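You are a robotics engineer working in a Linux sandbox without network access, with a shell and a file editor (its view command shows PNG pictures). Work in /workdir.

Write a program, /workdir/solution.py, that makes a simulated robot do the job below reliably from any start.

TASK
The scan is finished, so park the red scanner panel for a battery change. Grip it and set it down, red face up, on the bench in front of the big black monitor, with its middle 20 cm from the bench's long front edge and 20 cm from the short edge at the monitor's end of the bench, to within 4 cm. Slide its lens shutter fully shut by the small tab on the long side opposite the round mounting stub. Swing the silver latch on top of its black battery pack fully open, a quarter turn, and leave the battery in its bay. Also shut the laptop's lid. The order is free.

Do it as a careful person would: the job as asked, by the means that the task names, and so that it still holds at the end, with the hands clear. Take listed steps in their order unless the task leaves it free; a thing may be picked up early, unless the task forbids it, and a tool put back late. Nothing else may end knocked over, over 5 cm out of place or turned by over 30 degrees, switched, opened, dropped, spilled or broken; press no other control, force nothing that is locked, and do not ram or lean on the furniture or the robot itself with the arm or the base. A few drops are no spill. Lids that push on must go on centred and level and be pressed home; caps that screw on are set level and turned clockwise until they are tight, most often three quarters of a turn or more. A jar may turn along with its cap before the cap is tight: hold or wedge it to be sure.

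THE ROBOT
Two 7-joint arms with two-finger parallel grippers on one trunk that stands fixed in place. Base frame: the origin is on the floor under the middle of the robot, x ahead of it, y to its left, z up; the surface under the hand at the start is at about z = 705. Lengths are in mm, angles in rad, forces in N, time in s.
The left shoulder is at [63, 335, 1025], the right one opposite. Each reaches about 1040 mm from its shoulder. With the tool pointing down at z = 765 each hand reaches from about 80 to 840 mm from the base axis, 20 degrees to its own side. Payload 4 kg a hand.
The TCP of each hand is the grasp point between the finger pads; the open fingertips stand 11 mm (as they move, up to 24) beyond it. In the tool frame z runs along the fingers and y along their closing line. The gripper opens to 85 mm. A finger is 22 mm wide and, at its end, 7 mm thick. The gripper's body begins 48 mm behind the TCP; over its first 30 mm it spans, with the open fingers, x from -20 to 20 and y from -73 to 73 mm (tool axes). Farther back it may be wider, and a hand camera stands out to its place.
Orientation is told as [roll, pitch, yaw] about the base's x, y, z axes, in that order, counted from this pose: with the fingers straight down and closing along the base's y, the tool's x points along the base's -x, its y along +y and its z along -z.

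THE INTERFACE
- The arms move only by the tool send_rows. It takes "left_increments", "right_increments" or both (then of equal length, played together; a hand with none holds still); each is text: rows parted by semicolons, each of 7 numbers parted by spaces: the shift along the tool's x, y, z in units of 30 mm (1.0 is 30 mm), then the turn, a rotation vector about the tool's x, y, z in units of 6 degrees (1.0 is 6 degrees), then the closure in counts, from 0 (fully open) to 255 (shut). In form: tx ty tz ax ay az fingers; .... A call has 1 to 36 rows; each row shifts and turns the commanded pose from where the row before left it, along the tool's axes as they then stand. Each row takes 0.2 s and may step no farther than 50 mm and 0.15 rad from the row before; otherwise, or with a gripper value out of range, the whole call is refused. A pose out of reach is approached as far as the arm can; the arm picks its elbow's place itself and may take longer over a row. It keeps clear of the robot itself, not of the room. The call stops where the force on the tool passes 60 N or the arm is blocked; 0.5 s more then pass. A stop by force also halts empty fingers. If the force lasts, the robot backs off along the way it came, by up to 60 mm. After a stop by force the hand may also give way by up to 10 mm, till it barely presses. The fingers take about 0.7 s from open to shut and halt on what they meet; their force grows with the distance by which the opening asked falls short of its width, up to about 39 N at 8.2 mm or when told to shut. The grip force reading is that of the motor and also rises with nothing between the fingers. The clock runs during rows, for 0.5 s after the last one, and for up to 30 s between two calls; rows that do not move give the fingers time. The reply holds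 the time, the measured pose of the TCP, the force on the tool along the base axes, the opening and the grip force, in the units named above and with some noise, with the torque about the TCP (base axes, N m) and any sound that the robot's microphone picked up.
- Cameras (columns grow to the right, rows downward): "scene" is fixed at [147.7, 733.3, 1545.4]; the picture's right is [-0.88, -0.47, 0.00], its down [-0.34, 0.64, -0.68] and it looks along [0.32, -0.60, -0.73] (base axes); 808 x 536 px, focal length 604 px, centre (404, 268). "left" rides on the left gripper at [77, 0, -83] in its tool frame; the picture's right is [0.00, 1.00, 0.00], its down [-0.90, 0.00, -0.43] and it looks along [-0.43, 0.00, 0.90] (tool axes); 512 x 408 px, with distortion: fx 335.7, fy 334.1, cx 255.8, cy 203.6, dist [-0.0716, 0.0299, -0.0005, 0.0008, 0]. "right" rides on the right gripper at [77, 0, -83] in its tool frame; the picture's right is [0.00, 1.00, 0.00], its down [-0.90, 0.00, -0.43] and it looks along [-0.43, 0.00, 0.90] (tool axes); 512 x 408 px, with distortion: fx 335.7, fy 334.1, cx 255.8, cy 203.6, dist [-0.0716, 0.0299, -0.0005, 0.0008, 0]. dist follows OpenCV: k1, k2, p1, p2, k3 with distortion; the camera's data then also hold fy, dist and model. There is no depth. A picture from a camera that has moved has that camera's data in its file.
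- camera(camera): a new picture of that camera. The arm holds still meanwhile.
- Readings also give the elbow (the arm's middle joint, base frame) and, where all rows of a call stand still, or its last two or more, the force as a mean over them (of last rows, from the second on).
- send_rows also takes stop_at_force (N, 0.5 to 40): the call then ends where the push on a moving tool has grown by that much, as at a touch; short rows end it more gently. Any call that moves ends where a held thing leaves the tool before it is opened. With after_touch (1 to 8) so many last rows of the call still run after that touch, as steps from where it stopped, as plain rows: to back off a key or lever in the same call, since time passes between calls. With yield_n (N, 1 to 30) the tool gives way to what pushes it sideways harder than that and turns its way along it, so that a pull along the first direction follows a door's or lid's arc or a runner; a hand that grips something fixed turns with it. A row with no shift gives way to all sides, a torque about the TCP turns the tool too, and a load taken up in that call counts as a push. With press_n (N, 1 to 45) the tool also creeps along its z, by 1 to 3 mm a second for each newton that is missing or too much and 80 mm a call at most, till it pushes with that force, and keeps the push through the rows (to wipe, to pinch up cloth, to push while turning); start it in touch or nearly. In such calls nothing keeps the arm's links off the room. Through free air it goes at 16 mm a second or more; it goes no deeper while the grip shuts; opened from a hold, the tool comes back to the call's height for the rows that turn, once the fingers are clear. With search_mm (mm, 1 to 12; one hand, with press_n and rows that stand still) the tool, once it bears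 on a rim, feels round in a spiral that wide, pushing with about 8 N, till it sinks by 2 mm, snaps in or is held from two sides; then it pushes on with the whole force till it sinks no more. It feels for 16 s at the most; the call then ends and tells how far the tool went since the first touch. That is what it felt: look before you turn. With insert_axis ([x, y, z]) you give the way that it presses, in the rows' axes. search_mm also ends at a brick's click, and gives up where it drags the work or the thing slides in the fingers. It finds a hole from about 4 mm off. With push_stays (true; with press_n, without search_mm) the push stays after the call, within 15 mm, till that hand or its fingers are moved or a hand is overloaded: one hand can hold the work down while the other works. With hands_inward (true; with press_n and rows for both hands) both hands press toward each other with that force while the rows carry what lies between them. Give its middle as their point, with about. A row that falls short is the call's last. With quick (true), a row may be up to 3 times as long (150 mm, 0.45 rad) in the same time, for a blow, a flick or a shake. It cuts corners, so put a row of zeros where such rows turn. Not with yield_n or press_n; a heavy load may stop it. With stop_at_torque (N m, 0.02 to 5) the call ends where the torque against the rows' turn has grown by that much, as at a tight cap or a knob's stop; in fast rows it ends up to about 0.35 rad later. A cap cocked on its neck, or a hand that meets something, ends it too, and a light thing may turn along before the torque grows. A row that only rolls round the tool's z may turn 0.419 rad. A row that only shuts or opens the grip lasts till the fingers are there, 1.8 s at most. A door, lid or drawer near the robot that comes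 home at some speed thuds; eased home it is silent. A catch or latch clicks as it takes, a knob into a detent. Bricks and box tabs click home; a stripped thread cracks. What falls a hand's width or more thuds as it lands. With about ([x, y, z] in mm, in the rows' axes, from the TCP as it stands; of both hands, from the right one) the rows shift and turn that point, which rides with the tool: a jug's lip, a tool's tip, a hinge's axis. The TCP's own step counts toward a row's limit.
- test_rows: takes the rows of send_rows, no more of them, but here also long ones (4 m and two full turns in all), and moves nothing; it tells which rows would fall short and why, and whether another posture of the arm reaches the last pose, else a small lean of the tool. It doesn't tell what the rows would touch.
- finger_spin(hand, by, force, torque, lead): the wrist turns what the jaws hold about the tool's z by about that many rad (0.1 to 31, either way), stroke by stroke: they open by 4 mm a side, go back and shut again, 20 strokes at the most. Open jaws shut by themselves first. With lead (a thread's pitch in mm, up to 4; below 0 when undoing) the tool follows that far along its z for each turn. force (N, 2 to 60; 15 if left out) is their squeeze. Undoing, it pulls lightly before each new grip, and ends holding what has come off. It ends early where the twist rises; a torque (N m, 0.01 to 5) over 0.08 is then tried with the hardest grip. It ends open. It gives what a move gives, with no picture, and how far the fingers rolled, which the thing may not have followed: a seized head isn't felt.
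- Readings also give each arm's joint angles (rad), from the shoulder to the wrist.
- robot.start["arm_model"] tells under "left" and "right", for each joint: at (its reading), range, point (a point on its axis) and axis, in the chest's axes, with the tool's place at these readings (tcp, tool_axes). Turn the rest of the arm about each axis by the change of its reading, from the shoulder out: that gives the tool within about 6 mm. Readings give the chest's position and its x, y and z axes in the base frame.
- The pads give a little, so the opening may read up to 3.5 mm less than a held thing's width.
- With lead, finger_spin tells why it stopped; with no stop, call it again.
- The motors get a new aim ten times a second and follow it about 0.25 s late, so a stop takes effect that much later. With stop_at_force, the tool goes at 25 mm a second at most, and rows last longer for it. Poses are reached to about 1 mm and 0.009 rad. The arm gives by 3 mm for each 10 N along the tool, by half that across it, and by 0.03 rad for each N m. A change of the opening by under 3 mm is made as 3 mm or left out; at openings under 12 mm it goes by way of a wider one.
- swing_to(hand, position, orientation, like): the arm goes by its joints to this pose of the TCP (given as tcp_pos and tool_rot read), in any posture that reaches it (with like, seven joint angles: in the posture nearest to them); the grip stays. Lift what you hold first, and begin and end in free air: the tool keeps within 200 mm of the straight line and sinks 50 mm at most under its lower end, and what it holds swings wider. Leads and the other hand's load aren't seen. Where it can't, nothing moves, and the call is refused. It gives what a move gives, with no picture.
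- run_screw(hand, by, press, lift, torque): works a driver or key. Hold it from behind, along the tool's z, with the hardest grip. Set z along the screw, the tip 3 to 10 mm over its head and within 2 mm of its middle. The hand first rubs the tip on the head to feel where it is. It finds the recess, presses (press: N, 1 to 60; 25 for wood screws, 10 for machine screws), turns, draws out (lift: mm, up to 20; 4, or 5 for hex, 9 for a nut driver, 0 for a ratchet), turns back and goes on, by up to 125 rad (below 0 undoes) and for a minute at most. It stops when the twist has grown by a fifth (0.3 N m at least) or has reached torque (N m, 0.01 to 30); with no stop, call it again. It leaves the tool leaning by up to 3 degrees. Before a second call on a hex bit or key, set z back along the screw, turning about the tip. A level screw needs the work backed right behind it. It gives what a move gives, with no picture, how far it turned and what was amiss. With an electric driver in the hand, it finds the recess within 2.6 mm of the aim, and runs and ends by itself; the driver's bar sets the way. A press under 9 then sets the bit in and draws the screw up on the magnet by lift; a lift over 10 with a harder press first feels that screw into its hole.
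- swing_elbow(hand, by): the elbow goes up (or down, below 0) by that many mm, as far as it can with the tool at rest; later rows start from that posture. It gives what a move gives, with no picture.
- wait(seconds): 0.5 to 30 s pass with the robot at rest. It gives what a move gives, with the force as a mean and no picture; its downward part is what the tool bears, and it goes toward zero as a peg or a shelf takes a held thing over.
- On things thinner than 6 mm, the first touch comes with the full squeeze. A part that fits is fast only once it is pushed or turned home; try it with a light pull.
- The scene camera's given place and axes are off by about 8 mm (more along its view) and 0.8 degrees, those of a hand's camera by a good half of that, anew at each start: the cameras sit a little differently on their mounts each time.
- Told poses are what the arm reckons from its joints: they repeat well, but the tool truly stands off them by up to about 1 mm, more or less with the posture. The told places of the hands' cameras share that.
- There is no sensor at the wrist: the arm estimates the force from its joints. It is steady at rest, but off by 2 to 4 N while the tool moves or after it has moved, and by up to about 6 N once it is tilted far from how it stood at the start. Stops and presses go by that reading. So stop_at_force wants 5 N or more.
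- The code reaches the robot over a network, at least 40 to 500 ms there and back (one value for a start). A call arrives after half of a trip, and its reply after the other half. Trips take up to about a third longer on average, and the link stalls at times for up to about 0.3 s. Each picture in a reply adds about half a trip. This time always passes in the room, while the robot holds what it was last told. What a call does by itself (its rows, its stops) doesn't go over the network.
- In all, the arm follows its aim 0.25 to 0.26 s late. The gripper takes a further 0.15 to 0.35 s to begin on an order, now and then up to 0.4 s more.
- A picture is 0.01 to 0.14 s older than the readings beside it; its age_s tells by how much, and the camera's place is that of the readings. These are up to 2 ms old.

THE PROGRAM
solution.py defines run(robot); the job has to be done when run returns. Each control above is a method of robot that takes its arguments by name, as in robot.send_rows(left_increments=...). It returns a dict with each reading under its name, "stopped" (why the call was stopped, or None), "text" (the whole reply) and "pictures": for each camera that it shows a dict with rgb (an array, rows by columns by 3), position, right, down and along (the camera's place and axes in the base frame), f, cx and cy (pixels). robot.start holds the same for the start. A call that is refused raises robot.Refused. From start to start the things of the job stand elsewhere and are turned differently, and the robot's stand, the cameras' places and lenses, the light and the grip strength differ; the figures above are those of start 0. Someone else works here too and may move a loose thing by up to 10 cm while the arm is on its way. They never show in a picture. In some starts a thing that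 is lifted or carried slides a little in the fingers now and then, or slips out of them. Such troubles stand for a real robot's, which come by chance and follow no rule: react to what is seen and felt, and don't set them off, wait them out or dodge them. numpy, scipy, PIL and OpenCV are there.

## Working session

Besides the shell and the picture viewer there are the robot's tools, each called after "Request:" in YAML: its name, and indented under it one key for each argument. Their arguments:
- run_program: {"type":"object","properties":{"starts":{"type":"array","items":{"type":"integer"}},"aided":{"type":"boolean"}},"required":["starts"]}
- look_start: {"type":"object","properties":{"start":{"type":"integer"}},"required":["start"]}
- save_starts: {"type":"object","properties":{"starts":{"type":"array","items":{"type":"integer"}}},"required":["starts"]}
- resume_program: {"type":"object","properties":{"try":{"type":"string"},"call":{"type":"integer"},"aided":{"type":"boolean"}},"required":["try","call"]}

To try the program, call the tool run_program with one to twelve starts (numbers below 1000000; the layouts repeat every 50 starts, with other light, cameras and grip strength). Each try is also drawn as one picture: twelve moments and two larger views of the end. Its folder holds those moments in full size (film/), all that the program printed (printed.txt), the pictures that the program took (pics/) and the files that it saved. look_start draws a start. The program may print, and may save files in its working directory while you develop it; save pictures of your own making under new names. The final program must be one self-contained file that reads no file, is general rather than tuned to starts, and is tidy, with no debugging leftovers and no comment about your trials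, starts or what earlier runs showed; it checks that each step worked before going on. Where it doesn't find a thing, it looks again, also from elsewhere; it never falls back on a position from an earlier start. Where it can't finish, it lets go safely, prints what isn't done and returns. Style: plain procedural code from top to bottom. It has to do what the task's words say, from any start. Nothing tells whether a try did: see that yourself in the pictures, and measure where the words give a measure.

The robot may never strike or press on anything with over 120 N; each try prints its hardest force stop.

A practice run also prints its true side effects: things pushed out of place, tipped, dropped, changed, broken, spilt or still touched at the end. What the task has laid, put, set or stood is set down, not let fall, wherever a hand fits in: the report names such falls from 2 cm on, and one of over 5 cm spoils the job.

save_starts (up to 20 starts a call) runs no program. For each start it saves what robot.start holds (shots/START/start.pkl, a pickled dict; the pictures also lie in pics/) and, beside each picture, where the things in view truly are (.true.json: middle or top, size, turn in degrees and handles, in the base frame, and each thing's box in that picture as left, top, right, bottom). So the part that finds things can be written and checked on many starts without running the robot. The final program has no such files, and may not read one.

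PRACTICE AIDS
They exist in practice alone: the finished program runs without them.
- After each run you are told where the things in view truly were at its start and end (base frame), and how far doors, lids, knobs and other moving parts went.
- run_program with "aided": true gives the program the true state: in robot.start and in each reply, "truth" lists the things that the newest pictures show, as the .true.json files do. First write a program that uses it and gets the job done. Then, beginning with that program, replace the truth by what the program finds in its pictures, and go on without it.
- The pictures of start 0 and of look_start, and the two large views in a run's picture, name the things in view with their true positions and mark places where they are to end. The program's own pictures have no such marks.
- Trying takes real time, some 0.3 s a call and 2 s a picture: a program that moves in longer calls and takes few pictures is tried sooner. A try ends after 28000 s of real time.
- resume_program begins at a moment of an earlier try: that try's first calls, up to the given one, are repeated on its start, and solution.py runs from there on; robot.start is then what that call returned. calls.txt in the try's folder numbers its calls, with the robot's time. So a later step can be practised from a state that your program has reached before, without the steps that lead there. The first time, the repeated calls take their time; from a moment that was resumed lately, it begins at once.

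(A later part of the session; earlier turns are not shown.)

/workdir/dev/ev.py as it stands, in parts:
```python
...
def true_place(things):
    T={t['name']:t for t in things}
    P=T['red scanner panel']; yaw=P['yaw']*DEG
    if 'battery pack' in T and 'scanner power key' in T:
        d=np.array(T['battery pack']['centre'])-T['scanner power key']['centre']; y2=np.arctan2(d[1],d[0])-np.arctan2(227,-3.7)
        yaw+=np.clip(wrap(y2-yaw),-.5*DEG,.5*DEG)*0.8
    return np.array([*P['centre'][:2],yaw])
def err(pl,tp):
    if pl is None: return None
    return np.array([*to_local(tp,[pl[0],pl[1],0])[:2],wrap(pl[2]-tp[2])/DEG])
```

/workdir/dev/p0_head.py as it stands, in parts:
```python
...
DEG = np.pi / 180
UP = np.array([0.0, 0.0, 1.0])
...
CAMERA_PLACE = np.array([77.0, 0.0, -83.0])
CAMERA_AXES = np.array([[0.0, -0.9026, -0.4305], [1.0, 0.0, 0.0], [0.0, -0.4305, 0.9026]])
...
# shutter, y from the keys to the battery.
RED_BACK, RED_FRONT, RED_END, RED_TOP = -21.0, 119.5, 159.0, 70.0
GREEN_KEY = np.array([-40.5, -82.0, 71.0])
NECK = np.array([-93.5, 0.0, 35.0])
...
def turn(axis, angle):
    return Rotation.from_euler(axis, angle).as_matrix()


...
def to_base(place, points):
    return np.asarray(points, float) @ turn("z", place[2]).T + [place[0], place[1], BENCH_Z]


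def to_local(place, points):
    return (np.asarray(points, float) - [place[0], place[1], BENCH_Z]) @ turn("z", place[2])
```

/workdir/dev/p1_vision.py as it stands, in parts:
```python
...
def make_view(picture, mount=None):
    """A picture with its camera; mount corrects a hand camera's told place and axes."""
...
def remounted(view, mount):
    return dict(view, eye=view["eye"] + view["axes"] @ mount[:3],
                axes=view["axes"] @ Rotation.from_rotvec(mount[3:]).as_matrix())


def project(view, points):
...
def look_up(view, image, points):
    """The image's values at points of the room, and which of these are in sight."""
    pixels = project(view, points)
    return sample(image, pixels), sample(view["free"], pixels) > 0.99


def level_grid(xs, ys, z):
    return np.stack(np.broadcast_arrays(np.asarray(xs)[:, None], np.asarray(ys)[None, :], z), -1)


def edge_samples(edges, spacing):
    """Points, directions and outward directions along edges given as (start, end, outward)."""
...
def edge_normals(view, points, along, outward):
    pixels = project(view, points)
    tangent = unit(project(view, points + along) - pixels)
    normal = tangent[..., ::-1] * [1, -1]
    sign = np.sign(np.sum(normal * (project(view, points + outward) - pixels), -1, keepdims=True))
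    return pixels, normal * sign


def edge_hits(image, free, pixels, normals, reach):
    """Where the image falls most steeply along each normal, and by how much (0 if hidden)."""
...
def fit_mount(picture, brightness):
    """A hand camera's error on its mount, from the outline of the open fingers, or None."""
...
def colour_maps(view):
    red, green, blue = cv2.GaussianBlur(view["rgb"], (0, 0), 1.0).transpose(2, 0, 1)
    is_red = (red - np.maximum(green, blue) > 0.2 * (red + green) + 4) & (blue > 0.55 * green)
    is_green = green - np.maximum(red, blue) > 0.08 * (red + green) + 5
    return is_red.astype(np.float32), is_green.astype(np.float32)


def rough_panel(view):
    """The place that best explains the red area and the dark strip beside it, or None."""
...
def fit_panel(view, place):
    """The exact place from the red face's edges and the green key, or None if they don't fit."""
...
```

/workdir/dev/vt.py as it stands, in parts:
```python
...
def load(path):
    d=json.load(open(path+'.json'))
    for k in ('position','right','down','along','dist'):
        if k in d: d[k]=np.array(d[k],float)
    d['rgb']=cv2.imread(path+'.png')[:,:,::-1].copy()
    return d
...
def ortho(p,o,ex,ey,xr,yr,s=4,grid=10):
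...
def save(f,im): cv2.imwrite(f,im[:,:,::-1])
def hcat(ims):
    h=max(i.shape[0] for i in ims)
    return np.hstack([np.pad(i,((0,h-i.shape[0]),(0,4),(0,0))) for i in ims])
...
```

```bash
cd /workdir; cat dev/lib0.py dev/e4.py dev/vt.py dev/ev.py dev/t1.py
```

```text
import numpy as np, cv2, pickle, time
from scipy.spatial.transform import Rotation as Rot
np.set_printoptions(precision=2, suppress=True)
DOWN = np.diag([-1.0, 1.0, -1.0])
S = {}
def unit(v):
    v=np.asarray(v,float); return v/np.linalg.norm(v)
def rz(a): return Rot.from_euler('z',a).as_matrix()
def ry(a): return Rot.from_euler('y',a).as_matrix()
def rx(a): return Rot.from_euler('x',a).as_matrix()
def pose(hand):
    r=S['r']
    return np.array(r[hand+'_tcp_pos'],float), Rot.from_euler('xyz',r[hand+'_tool_rot']).as_matrix()@DOWN
def rows_for(p,R,way,grip,step=45.,turn=0.13):
    rows=[]
    for w in way:
        q,Q=w[0],w[1]
        g=w[2] if len(w)>2 else grip
        q=np.asarray(q,float)
        rv=Rot.from_matrix(R.T@Q).as_rotvec()
        n=max(1,int(np.ceil(max(np.linalg.norm(q-p)/step,np.linalg.norm(rv)/turn))))
        d=(q-p)/n
        for i in range(n):
            rows.append([*(R.T@d/30),*(rv/n/np.radians(6)),g])
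            R=R@Rot.from_rotvec(rv/n).as_matrix()
        p=q
    return rows
def txt(rows): return '; '.join(' '.join('%.4f'%v for v in r[:6])+' %d'%r[6] for r in rows)
def show(hand,tag=''):
    r=S['r']
    print(tag,'t=%.1f'%r['clock'],hand,r[hand+'_tcp_pos'],r[hand+'_tool_rot'],'F',r[hand+'_ft_force'],'T',r[hand+'_torque'],'w',r[hand+'_gripper_width'],r[hand+'_grip_force'],'stop',r['stopped'])
def go(hand,way,grip=None,step=45.,turn=0.13,hold=0,tag='',**kw):
    if grip is not None: S[hand]=grip
    p,R=pose(hand)
    rows=rows_for(p,R,way,S[hand],step,turn)+[[0]*6+[S[hand]]]*hold
    for i in range(0,len(rows),36):
        S['r']=S['robot'].send_rows(**{hand+'_increments':txt(rows[i:i+36])},**kw)
        if S['r']['stopped']: break
    show(hand,tag)
    return S['r']
def rel(hand,d,**kw):
    p,R=pose(hand)
    if 'grip' in kw and kw['grip'] is not None: S[hand]=kw.pop('grip')
    return go(hand,[(p+np.array(d,float),R)],**kw)
def grip(hand,g,n=4):
    S[hand]=g
    S['r']=S['robot'].send_rows(**{hand+'_increments':txt([[0]*6+[g]]*n)})
    show(hand,'grip')
def snap(cam):
    r=S['robot'].camera(camera=cam)
    return r
def init(robot):
    S['robot']=robot; S['r']=robot.start; S['left']=0; S['right']=0
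def thing(r,name):
    tr=r['truth']
    if isinstance(tr,dict): tr=tr.get('things',tr)
    for t in tr:
        if t['name']==name: return t
def frame(z,y):
    z=unit(z); y=np.asarray(y,float); y=unit(y-z*(y@z)); return np.column_stack([np.cross(y,z),y,z])
def look_pose(eye,target,right):
    a=unit(np.asarray(target,float)-eye); r=np.asarray(right,float); r=unit(r-a*(r@a)); d=np.cross(a,r)
    C=np.column_stack([r,d,a]); Ct=np.array([[0,1,0],[-0.902,0,-0.4316],[-0.4316,0,0.902]]).T
    R=Rot.from_matrix(C@Ct.T).as_matrix()
    return np.asarray(eye,float)-R@np.array([77,0,-83.]),R
LOG=[]
def shot(h,tag):
    r=snap(h); p=r['pictures'][h]; t,R=pose(h)
    LOG.append(dict(tag=tag,hand=h,pic=p,tcp=t,R=R,truth=r['truth']))
    print('   cam in tool',R.T@(p['position']-t),R.T@p['along']*100,R.T@p['right']*100, S['r'][h+'_joint angles'])
SH={'left':np.array([63,335,1025.]),'right':np.array([63,-335,1025.])}
def swing(h,p,R):
    d=p-R[:,2]*310-SH[h]; az=np.arctan2(d[1],d[0]); yaw=np.arctan2(-R[0,1],R[1,1]); s=1 if h=='left' else -1
    q7=np.pi-(s*(yaw-az))%(2*np.pi)
    like=[-s*az,0.5,0,1.5,0,1.2,float(np.clip(q7,-3,3))]
    try:
        S['r']=S['robot'].swing_to(hand=h,position=list(p),orientation=list(Rot.from_matrix(R@DOWN).as_euler('xyz')),like=like)
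    except S['robot'].Refused as e:
        print('refused',e)
    show(h,'swing'); print('    want',p,'like',np.array(like))
def run(robot):
    init(robot)
    P=thing(robot.start,'red scanner panel'); c=np.array(P['centre']); c[2]=705; A=rz(np.radians(P['yaw']))
    L=thing(robot.start,'laptop lid'); pv=np.array(L['pivot'])
    W=lambda *v: c+A@np.array(v,float)
    for h in ('left','right'):
        t,R=pose(h); LOG.append(dict(tag='start',hand=h,pic=robot.start['pictures'][h],tcp=t,R=R,truth=robot.start['truth']))
    r=robot.test_rows(left_increments='0 0 5 0 0 0 0; 0 0 0 0 0 -20 0; 0 5 0 0 0 0 0'); print(r)
    r=robot.test_rows(left_increments='0 0 5 0 0 0 0; -20 0 0 0 0 0 0; 0 5 0 0 0 0 0; 0 -25 0 0 0 0 0'); print(r)
    h='left'
    go(h,[look_pose(np.array([380,240,1280.]),[450,340,705],[0,1,0])]); shot(h,'corner')
    go(h,[look_pose(np.array([pv[0]-430,pv[1]-60,1230.]),pv-[130,0,0],[0,1,0])]); shot(h,'laptop')
    swing(h,np.array([290,600,1170.]),rz(2.5)@DOWN)
    h='right'
    for tag,eye,tg,rt in (('over',(30,0,450),(30,0,70),(0,1,0)),('over2',(30,0,450),(30,0,70),(0,-1,0)),('tab',(270,30,300),(100,30,50),(0,-1,0))):
        swing(h,*look_pose(W(*eye),W(*tg),A@rt)); shot(h,tag)
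    for sg in (-1,1):
        R=frame([0,0,-1],sg*A[:,1])
        swing(h,W(-93,0,260),R); shot(h,'hov%d'%sg)
        go(h,[(W(-93,0,150),R)]); shot(h,'low%d'%sg)
        go(h,[(W(-93,0,260),R)])
    pickle.dump(LOG,open('log.pkl','wb'))
import numpy as np, cv2, json, pickle
from scipy.spatial.transform import Rotation as Rot
np.set_printoptions(precision=2, suppress=True, linewidth=160)
def rz(a): return Rot.from_euler('z',a).as_matrix()
def load(path):
    d=json.load(open(path+'.json'))
    for k in ('position','right','down','along','dist'):
        if k in d: d[k]=np.array(d[k],float)
    d['rgb']=cv2.imread(path+'.png')[:,:,::-1].copy()
    return d
def project(p,X):
    X=np.asarray(X,float); d=X-p['position']
    z=d@p['along']; x=d@p['right']/z; y=d@p['down']/z
    if 'dist' in p:
        k1,k2,p1,p2,k3=p['dist']; r2=x*x+y*y; s=1+k1*r2+k2*r2*r2+k3*r2**3
        x,y=x*s+2*p1*x*y+p2*(r2+2*x*x), y*s+p1*(r2+2*y*y)+2*p2*x*y
    return np.stack([p['f']*x+p['cx'],p.get('fy',p['f'])*y+p['cy']],-1)
def rays(p,uv):
    uv=np.asarray(uv,float).reshape(-1,1,2)
    K=np.array([[p['f'],0,p['cx']],[0,p.get('fy',p['f']),p['cy']],[0,0,1]])
    n=cv2.undistortPoints(uv,K,np.array(p.get('dist',np.zeros(5)),float)).reshape(-1,2)
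    return n[:,:1]*p['right']+n[:,1:]*p['down']+p['along']
def back(p,uv,z):
    d=rays(p,uv); return p['position']+d*((z-p['position'][2])/d[:,2:])
def ortho(p,o,ex,ey,xr,yr,s=4,grid=10):
    xs=np.arange(xr[0],xr[1],1/s); ys=np.arange(yr[0],yr[1],1/s)
    X=o+xs[None,:,None]*ex+ys[:,None,None]*ey
    uv=project(p,X).astype(np.float32)
    im=cv2.remap(p['rgb'],uv[...,0],uv[...,1],cv2.INTER_CUBIC)
    im=(255*(im/255.)**0.65).astype(np.uint8)
    if grid:
        ov=im.copy()
        for x in range(int(np.ceil(xr[0]/grid))*grid,int(xr[1]),grid):
            u=int((x-xr[0])*s); cv2.line(ov,(u,0),(u,im.shape[0]),(0,255,255),1)
            if x%(2*grid)==0: cv2.putText(im,str(x),(u+2,12),0,0.4,(255,255,0),1); cv2.putText(ov,str(x),(u+2,12),0,0.4,(255,255,0),1)
        for y in range(int(np.ceil(yr[0]/grid))*grid,int(yr[1]),grid):
            u=int((y-yr[0])*s); cv2.line(ov,(0,u),(im.shape[1],u),(0,255,255),1)
            if y%(2*grid)==0: cv2.putText(im,str(y),(2,u-2),0,0.4,(255,255,0),1); cv2.putText(ov,str(y),(2,u-2),0,0.4,(255,255,0),1)
        im=cv2.addWeighted(im,0.75,ov,0.25,0)
    return im
def save(f,im): cv2.imwrite(f,im[:,:,::-1])
def hcat(ims):
    h=max(i.shape[0] for i in ims)
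    return np.hstack([np.pad(i,((0,h-i.shape[0]),(0,4),(0,0))) for i in ims])
def truth(i):
    T={}
    for c in ['left','right','scene']:
        for t in json.load(open(f'/workdir/shots/{i}/pics/000_{c}.true.json'))['things']: T[t['name']]=t
    return T
import pickle,sys,time,glob
src=open('p0_head.py').read()+open('p1_vision.py').read()
exec(src)
np.set_printoptions(precision=2, suppress=True, linewidth=170)
def true_place(things):
    T={t['name']:t for t in things}
    P=T['red scanner panel']; yaw=P['yaw']*DEG
    if 'battery pack' in T and 'scanner power key' in T:
        d=np.array(T['battery pack']['centre'])-T['scanner power key']['centre']; y2=np.arctan2(d[1],d[0])-np.arctan2(227,-3.7)
        yaw+=np.clip(wrap(y2-yaw),-.5*DEG,.5*DEG)*0.8
    return np.array([*P['centre'][:2],yaw])
def err(pl,tp):
    if pl is None: return None
    return np.array([*to_local(tp,[pl[0],pl[1],0])[:2],wrap(pl[2]-tp[2])/DEG])
exec(open('ev.py').read())
for s in (17,7,5,13):
    L=pickle.load(open(f'../runs/006_start{s}/log.pkl','rb'))
    tp=true_place([t for l in L for t in l['truth']])
    Rr=[l for l in L if l['hand']=='right']
    for n in (1,2,4,8):
        t=time.time(); m=fit_mount(Rr[0]['pic'],np.mean([l['pic']['rgb'].max(2) for l in Rr[:n]],0).astype(np.float32))
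        print(s,n,None if m is None else (m[:3],m[3:]/DEG),'%.2f'%(time.time()-t))
    for l in Rr:
        out=[]
        for mm in (np.zeros(6),m):
            v=make_view(l['pic'],mm); t=time.time()
            r=rough_panel(v); f=fit_panel(v,r if r is not None else tp)
            out+=[err(r,tp),err(f,tp)]
        print('  ',l['tag'].ljust(6),'raw',out[1],'rough',out[2],'fit',out[3],'%.2f'%(time.time()-t))
```

View /workdir/start0/pics/000_scene.png

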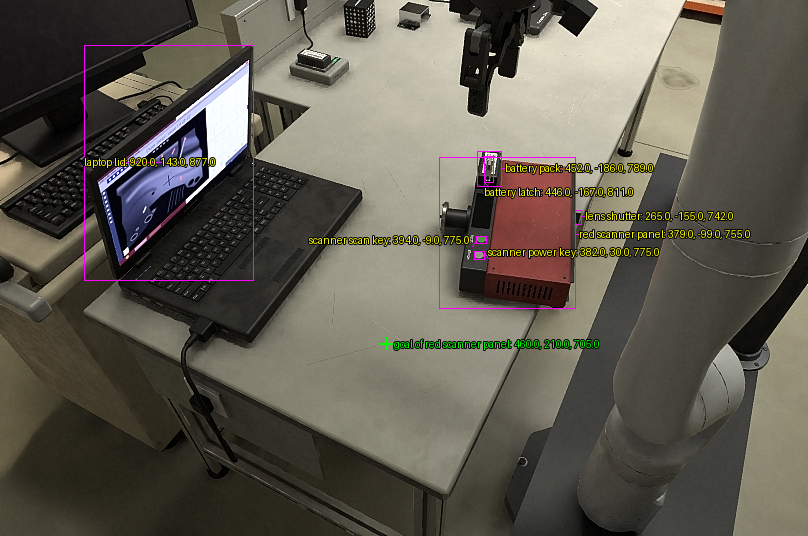

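```bash
cd /workdir/dev; cat > m1.py <<'E'
from vt import *
L=pickle.load(open('../runs/006_start13/log.pkl','rb'))
ims=[l['pic']['rgb'] for l in L]
print([l['tag'] for l in L])
ims=ims+[np.zeros_like(ims[0])]*(12-len(ims))
save('/tmp/a.png',np.vstack([np.hstack(ims[i:i+4]) for i in (0,4,8)]))
E
python3 m1.py; cat ../start0/pics/000_left.json; cat ../shots/0/pics/000_scene.true.json | head -c 6000
```

```text
['start', 'start', 'corner', 'laptop', 'over', 'over2', 'tab', 'hov-1', 'low-1', 'hov1', 'low1']
{"position": [274.0, 133.7, 1252.7], "right": [0.0007, 1.0, -0.0018], "down": [0.9021, 0.0001, 0.4315], "along": [0.4315, -0.0019, -0.9021], "f": 335.7, "cx": 255.8, "cy": 203.6, "fy": 334.1, "dist": [-0.0716, 0.0299, -0.0005, 0.0008, 0], "model": "radial", "age_s": 0.047}{"time_s": 0.0, "things": [{"name": "red scanner panel", "centre": [379.0, -99.0, 755.0], "size": [241.0, 320.0, 100.0], "yaw": -163.0, "tilt": 0, "foot_top_z": [705.0, 804.0], "box": [439, 157, 575, 308]}, {"name": "bench space in front of the monitor", "top": [470.0, 230.0, 705.0], "size": [340.0, 360.0], "yaw": -90.0}, {"name": "lens shutter", "centre": [265.0, -155.0, 742.0], "handles": [[264.0, -181.0, 742.0]], "moves": "slides", "axis": [0.29, -0.96, 0.0], "now": 34.0, "shut_open": [0.0, 34.0], "box": [575, 210, 581, 224]}, {"name": "battery latch", "centre": [446.0, -167.0, 811.0], "handles": [[448.0, -173.0, 815.0]], "moves": "turns", "axis": [0.0, 0.0, -1.0], "pivot": [437.0, -136.0, 804.0], "now": 0.0, "shut_open": [0.0, 90.0], "box": [484, 156, 493, 182]}, {"name": "laptop lid", "centre": [920.0, 143.0, 877.0], "handles": [[886.0, 142.0, 1004.0]], "moves": "turns", "axis": [-0.05, 1.0, 0.0], "pivot": [953.0, 145.0, 745.0], "now": 75.0, "shut_open": [0.0, 110.0], "box": [84, 45, 253, 280]}, {"name":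 "battery pack", "centre": [452.0, -186.0, 789.0], "size": [38.0, 84.0, 30.0], "yaw": -163.0, "tilt": 0, "foot_top_z": [774.0, 804.0], "box": [477, 151, 501, 186]}, {"name": "scanner power key", "centre": [382.0, 30.0, 775.0], "handles": [[382.0, 30.0, 776.0]], "moves": "slides", "axis": [0.0, 0.0, -1.0], "now": -0.0, "shut_open": [0.0, 2.0], "box": [474, 251, 484, 259]}, {"name": "scanner scan key", "centre": [394.0, -9.0, 775.0], "handles": [[394.0, -9.0, 776.0]], "moves": "slides", "axis": [0.0, 0.0, -1.0], "now": -0.0, "shut_open": [0.0, 2.0], "box": [476, 236, 486, 243]}]}
```

View /tmp/a.png

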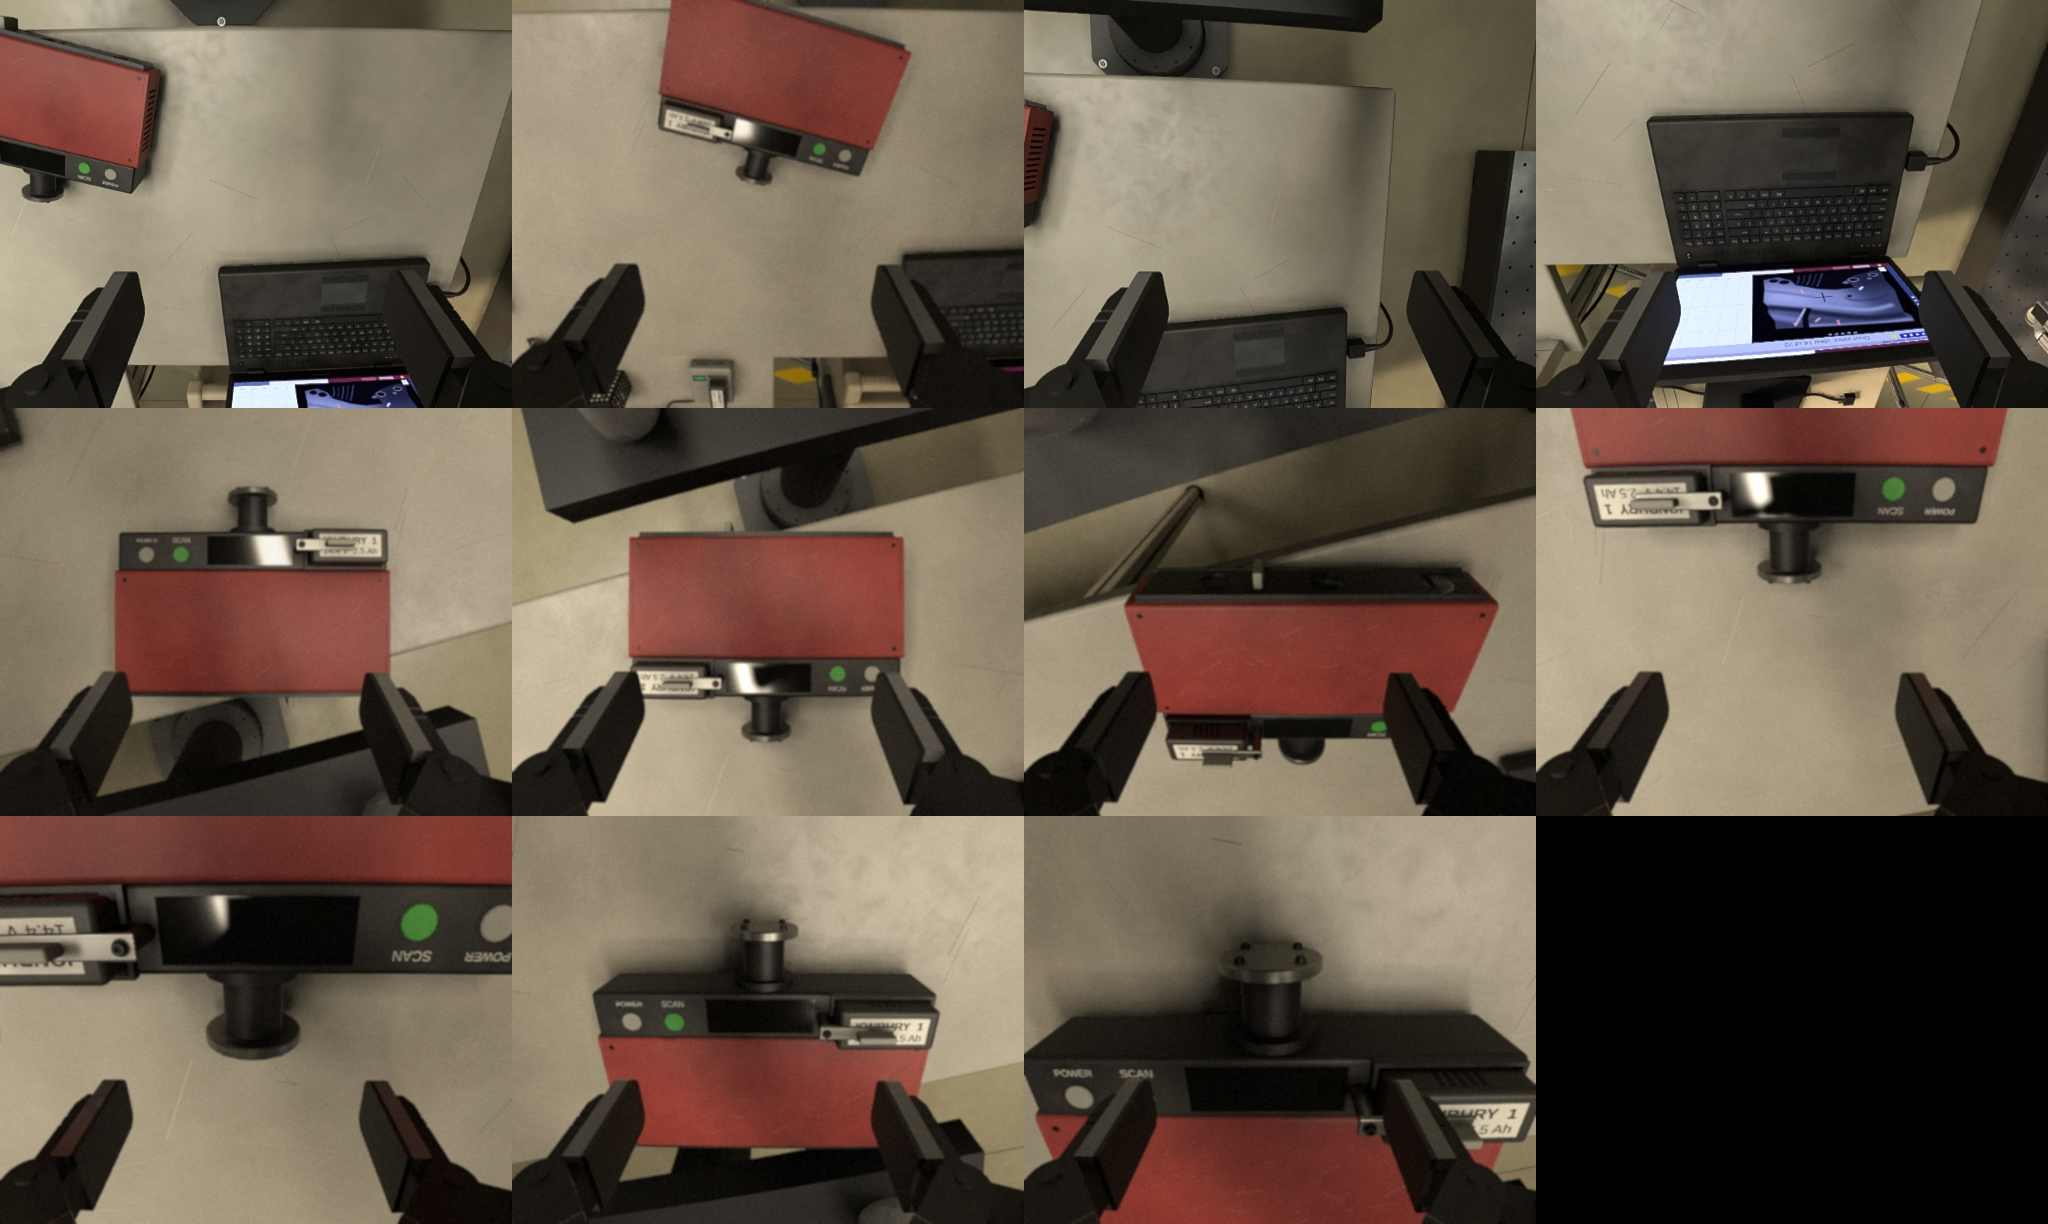

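```bash
cd /workdir/dev; cat > t2.py <<'E'
exec(open('ev.py').read())
# joint fit: mount per run + place per run + shared model constants
def observe(view, place):
    red = view["rgb"][..., 0] - view["rgb"][..., 1]
    green = colour_maps(view)[1]
    eye = to_local(place, view["eye"])
    back_end = 150 if eye[0] > RED_BACK else 35
    edges = [((RED_BACK, -150, RED_TOP), (RED_BACK, back_end, RED_TOP), (-1, 0, 0))]
    front_z = RED_TOP if eye[0] < RED_FRONT + 30 else RED_TOP - 5
    edges.append(((RED_FRONT, -140, front_z), (RED_FRONT, 140, front_z), (1, 0, 0)))
    for side in (-1, 1):
        if side * eye[1] < RED_END:
            edges.append(((RED_BACK + 8, side * RED_END, RED_TOP),(RED_FRONT - 8, side * RED_END, RED_TOP), (0, side, 0)))
    points, along, outward = edge_samples(edges, 4.0)
    pixel = np.linalg.norm(eye - [50, 0, RED_TOP]) / view["matrix"][0, 0]
    axes = turn("z", place[2])
    pixels, normals = edge_normals(view, to_base(place, points), along @ axes.T, outward @ axes.T)
    hits, fall = edge_hits(red, view["free"], pixels, normals, max(3, round(7 / pixel)))
    clear = fall > max(10, 0.4 * np.percentile(fall, 90))
    ring = GREEN_KEY + level_grid(np.arange(-24, 24.1), np.arange(-24, 24.1), 0).reshape(-1, 3)
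    on_key, seen = look_up(view, green, to_base(place, ring)); on_key = (on_key > 0.5) & seen
    key = project(view, to_base(place, ring[on_key].mean(0))) if 200 < on_key.sum() < 380 else None
    return dict(view=view,p=points[clear],o=outward[clear],h=hits[clear],n=normals[clear],key=key,pixel=pixel,low=front_z<RED_TOP)
runs=[]
for s in (17,7,5,13):
    L=pickle.load(open(f'../runs/006_start{s}/log.pkl','rb'))
    tp=true_place([t for l in L for t in l['truth']])
    Rr=[l for l in L if l['hand']=='right']
    runs.append((s,tp,[observe(make_view(l['pic'],np.zeros(6)),tp) for l in Rr],Rr))
def res(x):
    out=[]; c=x[:9]
    for i,(s,tp,obs,_) in enumerate(runs):
        m=x[9+12*i:15+12*i]; d=x[15+12*i:21+12*i]
        mount=np.r_[m[:3],m[3:]*DEG]; pl=tp+[d[0],d[1],d[2]*DEG]
        def ly(P): return to_base(pl,Rotation.from_rotvec([d[3]*DEG,d[4]*DEG,0]).apply(P))+d[5]*UP
        for o in obs:
            v=remounted(o['view'],mount); P=o['p'].copy()
            P[:,0]+=c[0]*(o['o'][:,0]<0)+(c[7] if o['low'] else c[1])*(o['o'][:,0]>0); P[:,1]+=c[2]*o['o'][:,1]; P[:,2]+=c[3]
            out.append(np.sum((project(v,ly(P))-o['h'])*o['n'],1)*o['pixel']/2)
            if o['key'] is not None: out.append((project(v,ly(GREEN_KEY+c[4:7]))-o['key'])*o['pixel']*2)
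        out+= [m/[4,4,4,.5,.5,.5], d/([.3,.3,.15,.02,.02,.05] if s!=7 else [2,2,.3,2,2,4])]
    out.append(c/5)
    return np.concatenate(out)
f=least_squares(res,np.zeros(9+48),loss='soft_l1')
print('consts back,front,end,top,key,frontlow',f.x[:9],'rms',np.sqrt(np.mean(f.fun**2)))
M={}
for i,(s,tp,obs,Rr) in enumerate(runs):
    m=f.x[9+12*i:15+12*i]; print(s,m,f.x[15+12*i:21+12*i]); M[s]=np.r_[m[:3],m[3:]*DEG]
pickle.dump(M,open('mounts.pkl','wb'))
ims=[]
for s,tp,obs,Rr in runs:
    im=np.mean([l['pic']['rgb'] for l in Rr],0)
    v=remounted(dict(make_view(Rr[0]['pic']),eye=CAMERA_PLACE,axes=CAMERA_AXES),M[s])
    k=5
    big=cv2.resize((255*(im/200).clip(0,1)**0.6).astype(np.uint8),None,fx=k,fy=k,interpolation=cv2.INTER_CUBIC)
    for side in (-1,1):
        inner, outer, tip = 42.5 * side, 49.5 * side, 11.0
        edges = [((11, inner + side, tip), (11, outer - side, tip), (0, 0, 1)),((11, outer, tip - 2), (11, outer, tip - 6), (0, side, 0)),((8, inner, tip), (-8, inner, tip), (0, -side, 0)),((-11, inner, tip - 5), (-11, inner, tip - 30), (0, -side, 0))]
        for q in project(v,edge_samples(edges,1.0)[0]): cv2.circle(big,tuple(((q+.5)*k-.5).round().astype(int)),1,(255,0,0),-1)
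    ims.append(np.hstack([big[240*k:380*k,60*k:170*k],big[240*k:380*k,340*k:450*k]]))
cv2.imwrite('/tmp/a.png',np.vstack([np.hstack(ims[:2]),np.hstack(ims[2:])])[:,:,::-1])
E
python3 t2.py
```

```text
consts back,front,end,top,key,frontlow [ 0.28  0.9   1.52 -2.77  1.57  0.16 -0.33  0.   -0.  ] rms 0.23113501121717173
17 [ 2.16 -0.24  4.4   0.05  0.05  0.04] [ 1.04 -0.88 -0.12 -0.    0.   -0.01]
7 [-2.87  2.9   0.02  0.37 -0.12  0.13] [ 1.1   0.4   0.03 -1.06 -2.   -0.23]
5 [ 0.9  -1.43 -3.89 -0.18 -0.21 -0.27] [-0.94  0.05 -0.02 -0.   -0.    0.01]
13 [ 4.6  -0.63 -4.15  0.11 -0.2  -0.3 ] [-0.24  1.63 -0.2  -0.   -0.   -0.01]
```

View /tmp/a.png

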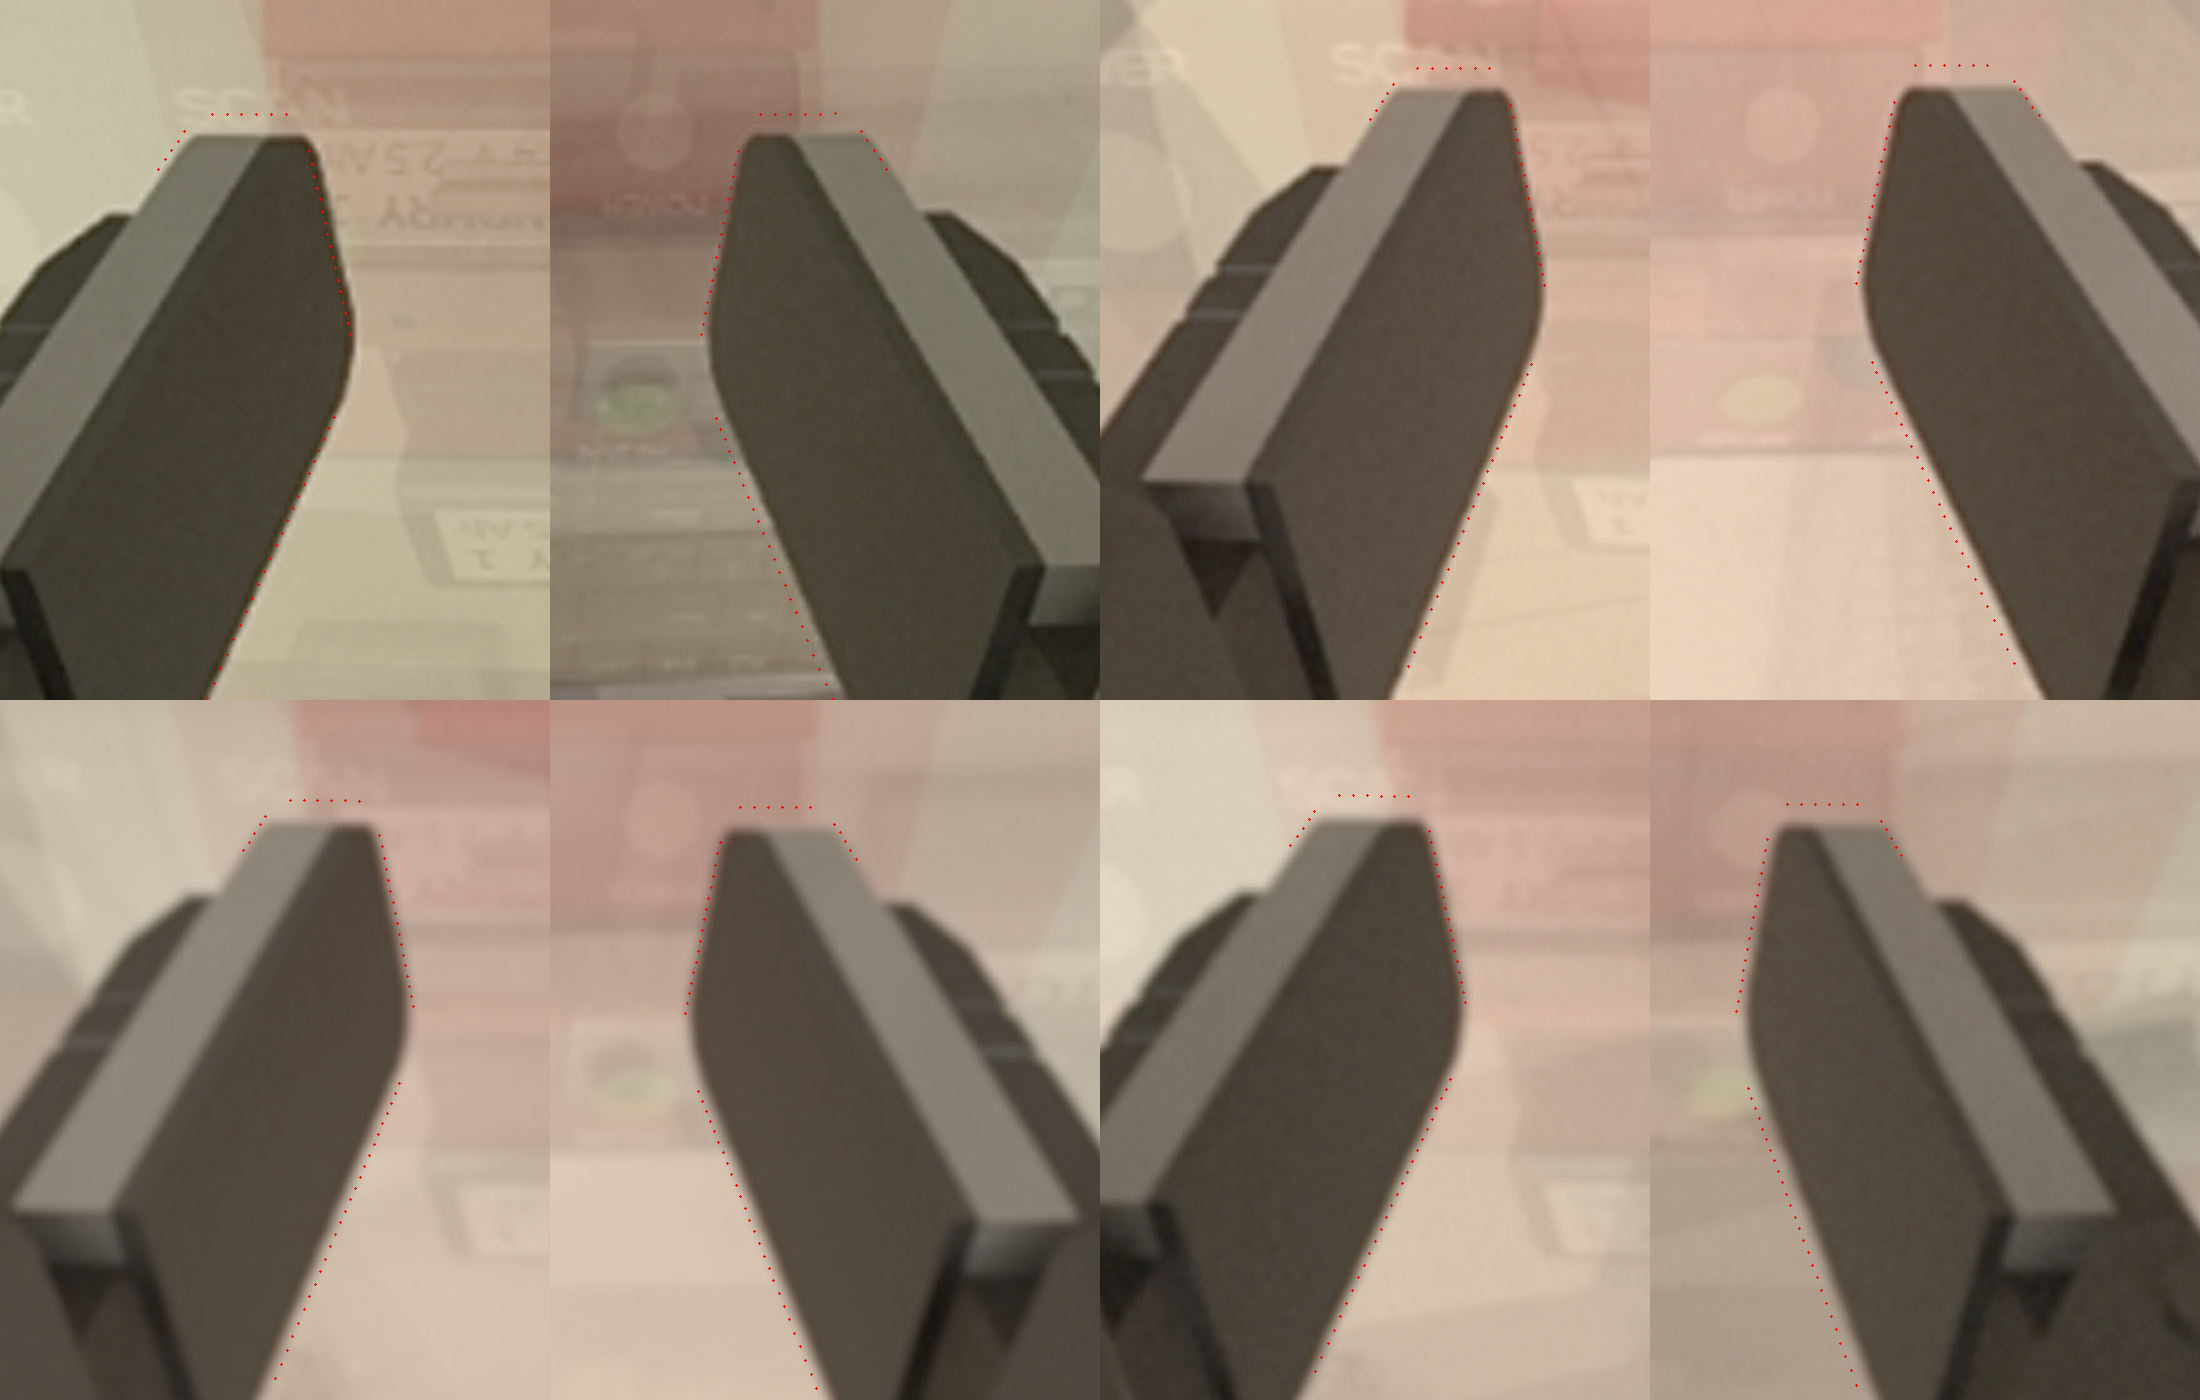

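```bash
cd /workdir/dev; python3 - <<'E'
import re
s=open('p0_head.py').read()
s=s.replace("RED_BACK, RED_FRONT, RED_END, RED_TOP = -21.0, 119.5, 159.0, 70.0","RED_BACK, RED_FRONT, RED_END, RED_TOP = -20.7, 120.4, 160.5, 67.3")
s=s.replace("GREEN_KEY = np.array([-40.5, -82.0, 71.0])","GREEN_KEY = np.array([-39.0, -82.0, 70.7])")
open('p0_head.py','w').write(s)
s=open('p1_vision.py').read()
s=s.replace("((11, inner + side, tip), (11, outer - side, tip), (0, 0, 1))","((10, inner + side, tip - 1.2), (10, outer - side, tip - 1.2), (0, 0, 1))")
s=s.replace("((11, outer, tip - 2), (11, outer, tip - 6), (0, side, 0))","((10.7, outer, tip - 4), (10.7, outer, tip - 8), (0, side, 0))")
s=s.replace("((8, inner, tip), (-8, inner, tip), (0, -side, 0))","((7, inner, tip), (-7, inner, tip), (0, -side, 0))")
s=s.replace("((-11, inner, tip - 5), (-11, inner, tip - 30), (0, -side, 0))","((-10.7, inner, tip - 5), (-10.7, inner, tip - 30), (0, -side, 0))")
open('p1_vision.py','w').write(s)
E
cat > t1.py <<'E'
exec(open('ev.py').read())
M=pickle.load(open('mounts.pkl','rb'))
for s in (17,7,5,13):
    L=pickle.load(open(f'../runs/006_start{s}/log.pkl','rb'))
    tp=true_place([t for l in L for t in l['truth']])
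    Rr=[l for l in L if l['hand']=='right']
    print('true',M[s][:3],M[s][3:]/DEG)
    for n in (1,2,4,8):
        t=time.time(); m=fit_mount(Rr[0]['pic'],np.mean([l['pic']['rgb'].max(2) for l in Rr[:n]],0).astype(np.float32))
        print(s,n,None if m is None else (m[:3],m[3:]/DEG),'%.2f'%(time.time()-t))
    for l in Rr:
        out=[]
        for mm in (M[s],m):
            v=make_view(l['pic'],mm); t=time.time()
            r=rough_panel(v); f=fit_panel(v,r if r is not None else tp)
            out+=[err(r,tp),err(f,tp)]
        print('  ',l['tag'].ljust(6),'truemount',out[1],'rough',out[2],'fit',out[3],'%.2f'%(time.time()-t))
E
python3 t1.py
```

```text
true [ 2.16 -0.24  4.4 ] [0.05 0.05 0.04]
17 1 None 2.25
17 2 (array([1.75, 0.18, 4.3 ]), array([0.07, 0.06, 0.11])) 0.48
17 4 (array([1.73, 0.17, 4.3 ]), array([0.08, 0.07, 0.08])) 0.27
17 8 (array([1.7 , 0.16, 4.33]), array([0.08, 0.07, 0.06])) 1.05
   start  truemount [-1.68  0.81 -0.12] rough [ 0.69 -0.95 -0.45] fit [-1.73  1.01 -0.13] 0.10
   over   truemount [-0.98  0.9  -0.12] rough [-0.87 -3.42  0.39] fit [-0.82  0.63 -0.14] 0.09
   over2  truemount [-1.28  1.09 -0.1 ] rough [-1.44  3.15  0.21] fit [-1.44  1.39 -0.12] 0.10
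   tab    truemount [-1.04  0.59 -0.07] rough [ 2.1   4.29 -0.64] fit [-1.24  1.03 -0.09] 0.09
   hov-1  truemount [-1.14  1.08 -0.15] rough [-2.47  5.25  0.17] fit [-1.31  1.35 -0.16] 0.10
   low-1  truemount [-0.89  0.95 -0.1 ] rough None fit [-1.13  1.17 -0.11] 0.07
   hov1   truemount [-1.44  1.05 -0.08] rough [-0.26  1.51 -1.4 ] fit [-1.24  0.72 -0.1 ] 0.09
   low1   truemount None rough [-0.29 56.08 -0.34] fit None 0.08
true [-2.87  2.9   0.02] [ 0.37 -0.12  0.13]
7 1 None 0.27
7 2 (array([-3.3 ,  2.53,  0.53]), array([ 0.07, -0.02,  0.02])) 0.29
7 4 (array([-3.34,  2.64,  0.6 ]), array([0.09, 0.01, 0.08])) 0.71
7 8 (array([-3.35,  2.65,  0.6 ]), array([ 0.09, -0.  ,  0.07])) 0.33
   start  truemount [-0.42 -1.82 -0.06] rough [ 0.73 -1.77  0.41] fit [ 0.87 -4.55  0.05] 0.10
   over   truemount [-0.69 -0.95  0.  ] rough [ 1.4  -1.96  0.61] fit [ 0.97 -0.52  0.06] 0.10
   over2  truemount [-0.12 -0.79  0.04] rough [-2.35 -0.99  0.1 ] fit [-2.18 -1.25  0.1 ] 0.11
   tab    truemount [ 0.56 -1.08 -0.15] rough [-9.39 -2.26 -0.44] fit [-1.07 -1.53  0.01] 0.12
   hov-1  truemount [-1.58 -1.01 -0.05] rough [-9.37  0.74 -0.44] fit [-2.95 -1.01  0.06] 0.11
   low-1  truemount [-1.49  0.47  0.05] rough None fit [-2.31  0.95  0.16] 0.08
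   hov1   truemount [-0.7  -0.65  0.21] rough [-1.88  3.77  0.61] fit [ 1.04 -0.35  0.31] 0.10
   low1   truemount None rough [ -3.26 -46.32  -1.2 ] fit None 0.05
true [ 0.9  -1.43 -3.89] [-0.18 -0.21 -0.27]
5 1 (array([ 0.78, -0.7 , -3.49]), array([ 0.05, -0.11, -0.19])) 2.02
5 2 (array([ 0.68, -0.64, -3.54]), array([ 0.09, -0.07, -0.19])) 0.28
5 4 (array([ 0.68, -0.67, -3.49]), array([ 0.1 , -0.07, -0.18])) 0.29
5 8 (array([ 0.64, -0.67, -3.48]), array([ 0.09, -0.07, -0.2 ])) 0.32
   start  truemount [ 0.26 -0.92 -0.06] rough [-1.4  -2.81  0.15] fit [-0.56 -3.29 -0.05] 0.09
   over   truemount [ 0.27 -1.    0.  ] rough [-1.32 -2.52 -0.01] fit [-0.97 -0.08 -0.06] 0.10
   over2  truemount [ 0.51 -0.96 -0.02] rough [ 0.97 -4.01 -0.08] fit [ 1.71 -1.81 -0.08] 0.10
   tab    truemount [-0.27 -1.49  0.08] rough [-4.3  -0.47  0.15] fit [ 0.41 -2.13  0.04] 0.10
   hov-1  truemount [ 0.08 -0.77 -0.03] rough [ 0.03 -3.19 -0.14] fit [ 0.55 -1.49 -0.04] 0.10
   low-1  truemount [ 0.31 -0.64  0.09] rough None fit [ 0.25 -0.86  0.08] 0.10
   hov1   truemount [-0.06 -0.76 -0.  ] rough [-0.53  4.45 -0.25] fit [-1.03 -0.   -0.04] 0.09
   low1   truemount None rough [-1.35 56.16  0.59] fit None 0.08
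true [ 4.6  -0.63 -4.15] [ 0.11 -0.2  -0.3 ]
13 1 (array([ 4.01, -0.44, -3.41]), array([ 0.05, -0.05, -0.17])) 1.85
13 2 (array([ 4.02, -0.41, -3.44]), array([ 0.07, -0.06, -0.18])) 0.43
13 4 (array([ 3.96, -0.35, -3.43]), array([ 0.1 , -0.03, -0.19])) 0.36
13 8 (array([ 3.94, -0.36, -3.42]), array([ 0.1 , -0.03, -0.2 ])) 0.34
   start  truemount [ 0.52 -1.49 -0.14] rough [-0.04 -5.95 -0.08] fit [ 0.24 -2.77 -0.18] 0.11
   over   truemount [ 0.95 -1.55 -0.2 ] rough [ 1.09 -4.   -0.23] fit [ 1.16 -0.78 -0.3 ] 0.09
   over2  truemount [ 0.65 -1.77 -0.19] rough [ 0.33 -0.75 -0.2 ] fit [ 0.29 -2.44 -0.28] 0.09
   tab    truemount [101.72  -1.83 179.64] rough [ 91.83  -0.86 178.65] fit [101.21  -2.37 179.58] 0.10
   hov-1  truemount [ 0.42 -1.39 -0.28] rough [-0.95 -4.56 -0.59] fit [-0.14 -1.96 -0.3 ] 0.09
   low-1  truemount [ 0.74 -1.42 -0.19] rough None fit [ 0.22 -1.22 -0.22] 0.06
   hov1   truemount [ 0.05 -1.63 -0.09] rough [ 2.34  3.03 -0.33] fit [ 0.46 -1.09 -0.18] 0.09
   low1   truemount None rough [ 0.57 49.29 -0.26] fit None 0.08
```

```bash
cd /workdir/dev; cat > m2.py <<'E'
from vt import *
ims=[];ims2=[]
for s in (17,7,5,13):
    L=pickle.load(open(f'../runs/006_start{s}/log.pkl','rb'))
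    T={t['name']:t for l in L for t in l['truth']}
    pv=np.array(T['laptop lid']['pivot']); ax=np.array(T['laptop lid']['axis']); print(s,pv,ax,T['bench space in front of the monitor']['top'],T['laptop lid']['handles'],T['laptop lid']['centre'])
    ax=ax/np.linalg.norm(ax); ex=np.array([ax[1],-ax[0],0])
    l=[l for l in L if l['tag']=='laptop'][0]
    ims.append(ortho(l['pic'],pv-[0,0,7],ex,ax,(-320,40),(-260,280),s=1.4,grid=20))
    a=np.radians(75)
    ims2.append(ortho(l['pic'],pv,-ex*np.cos(a)+np.array([0,0,np.sin(a)]),ax,(-40,320),(-260,280),s=1.4,grid=20))
save('/tmp/a.png',np.vstack([hcat(ims),hcat(ims2)]))
E
python3 m2.py
```

```text
17 [953. 195. 745.] [-0.05  1.    0.  ] [470.0, 280.0, 705.0] [[886.0, 192.0, 1004.0]] [920.0, 193.0, 877.0]
7 [1003.  295.  745.] [-0.05  1.    0.  ] [520.0, 380.0, 705.0] [[936.0, 292.0, 1004.0]] [970.0, 294.0, 877.0]
5 [903. 195. 745.] [-0.05  1.    0.  ] [420.0, 280.0, 705.0] [[836.0, 192.0, 1004.0]] [870.0, 194.0, 877.0]
13 [953. 245. 745.] [-0.05  1.    0.  ] [470.0, 330.0, 705.0] [[886.0, 242.0, 1004.0]] [920.0, 244.0, 877.0]
```

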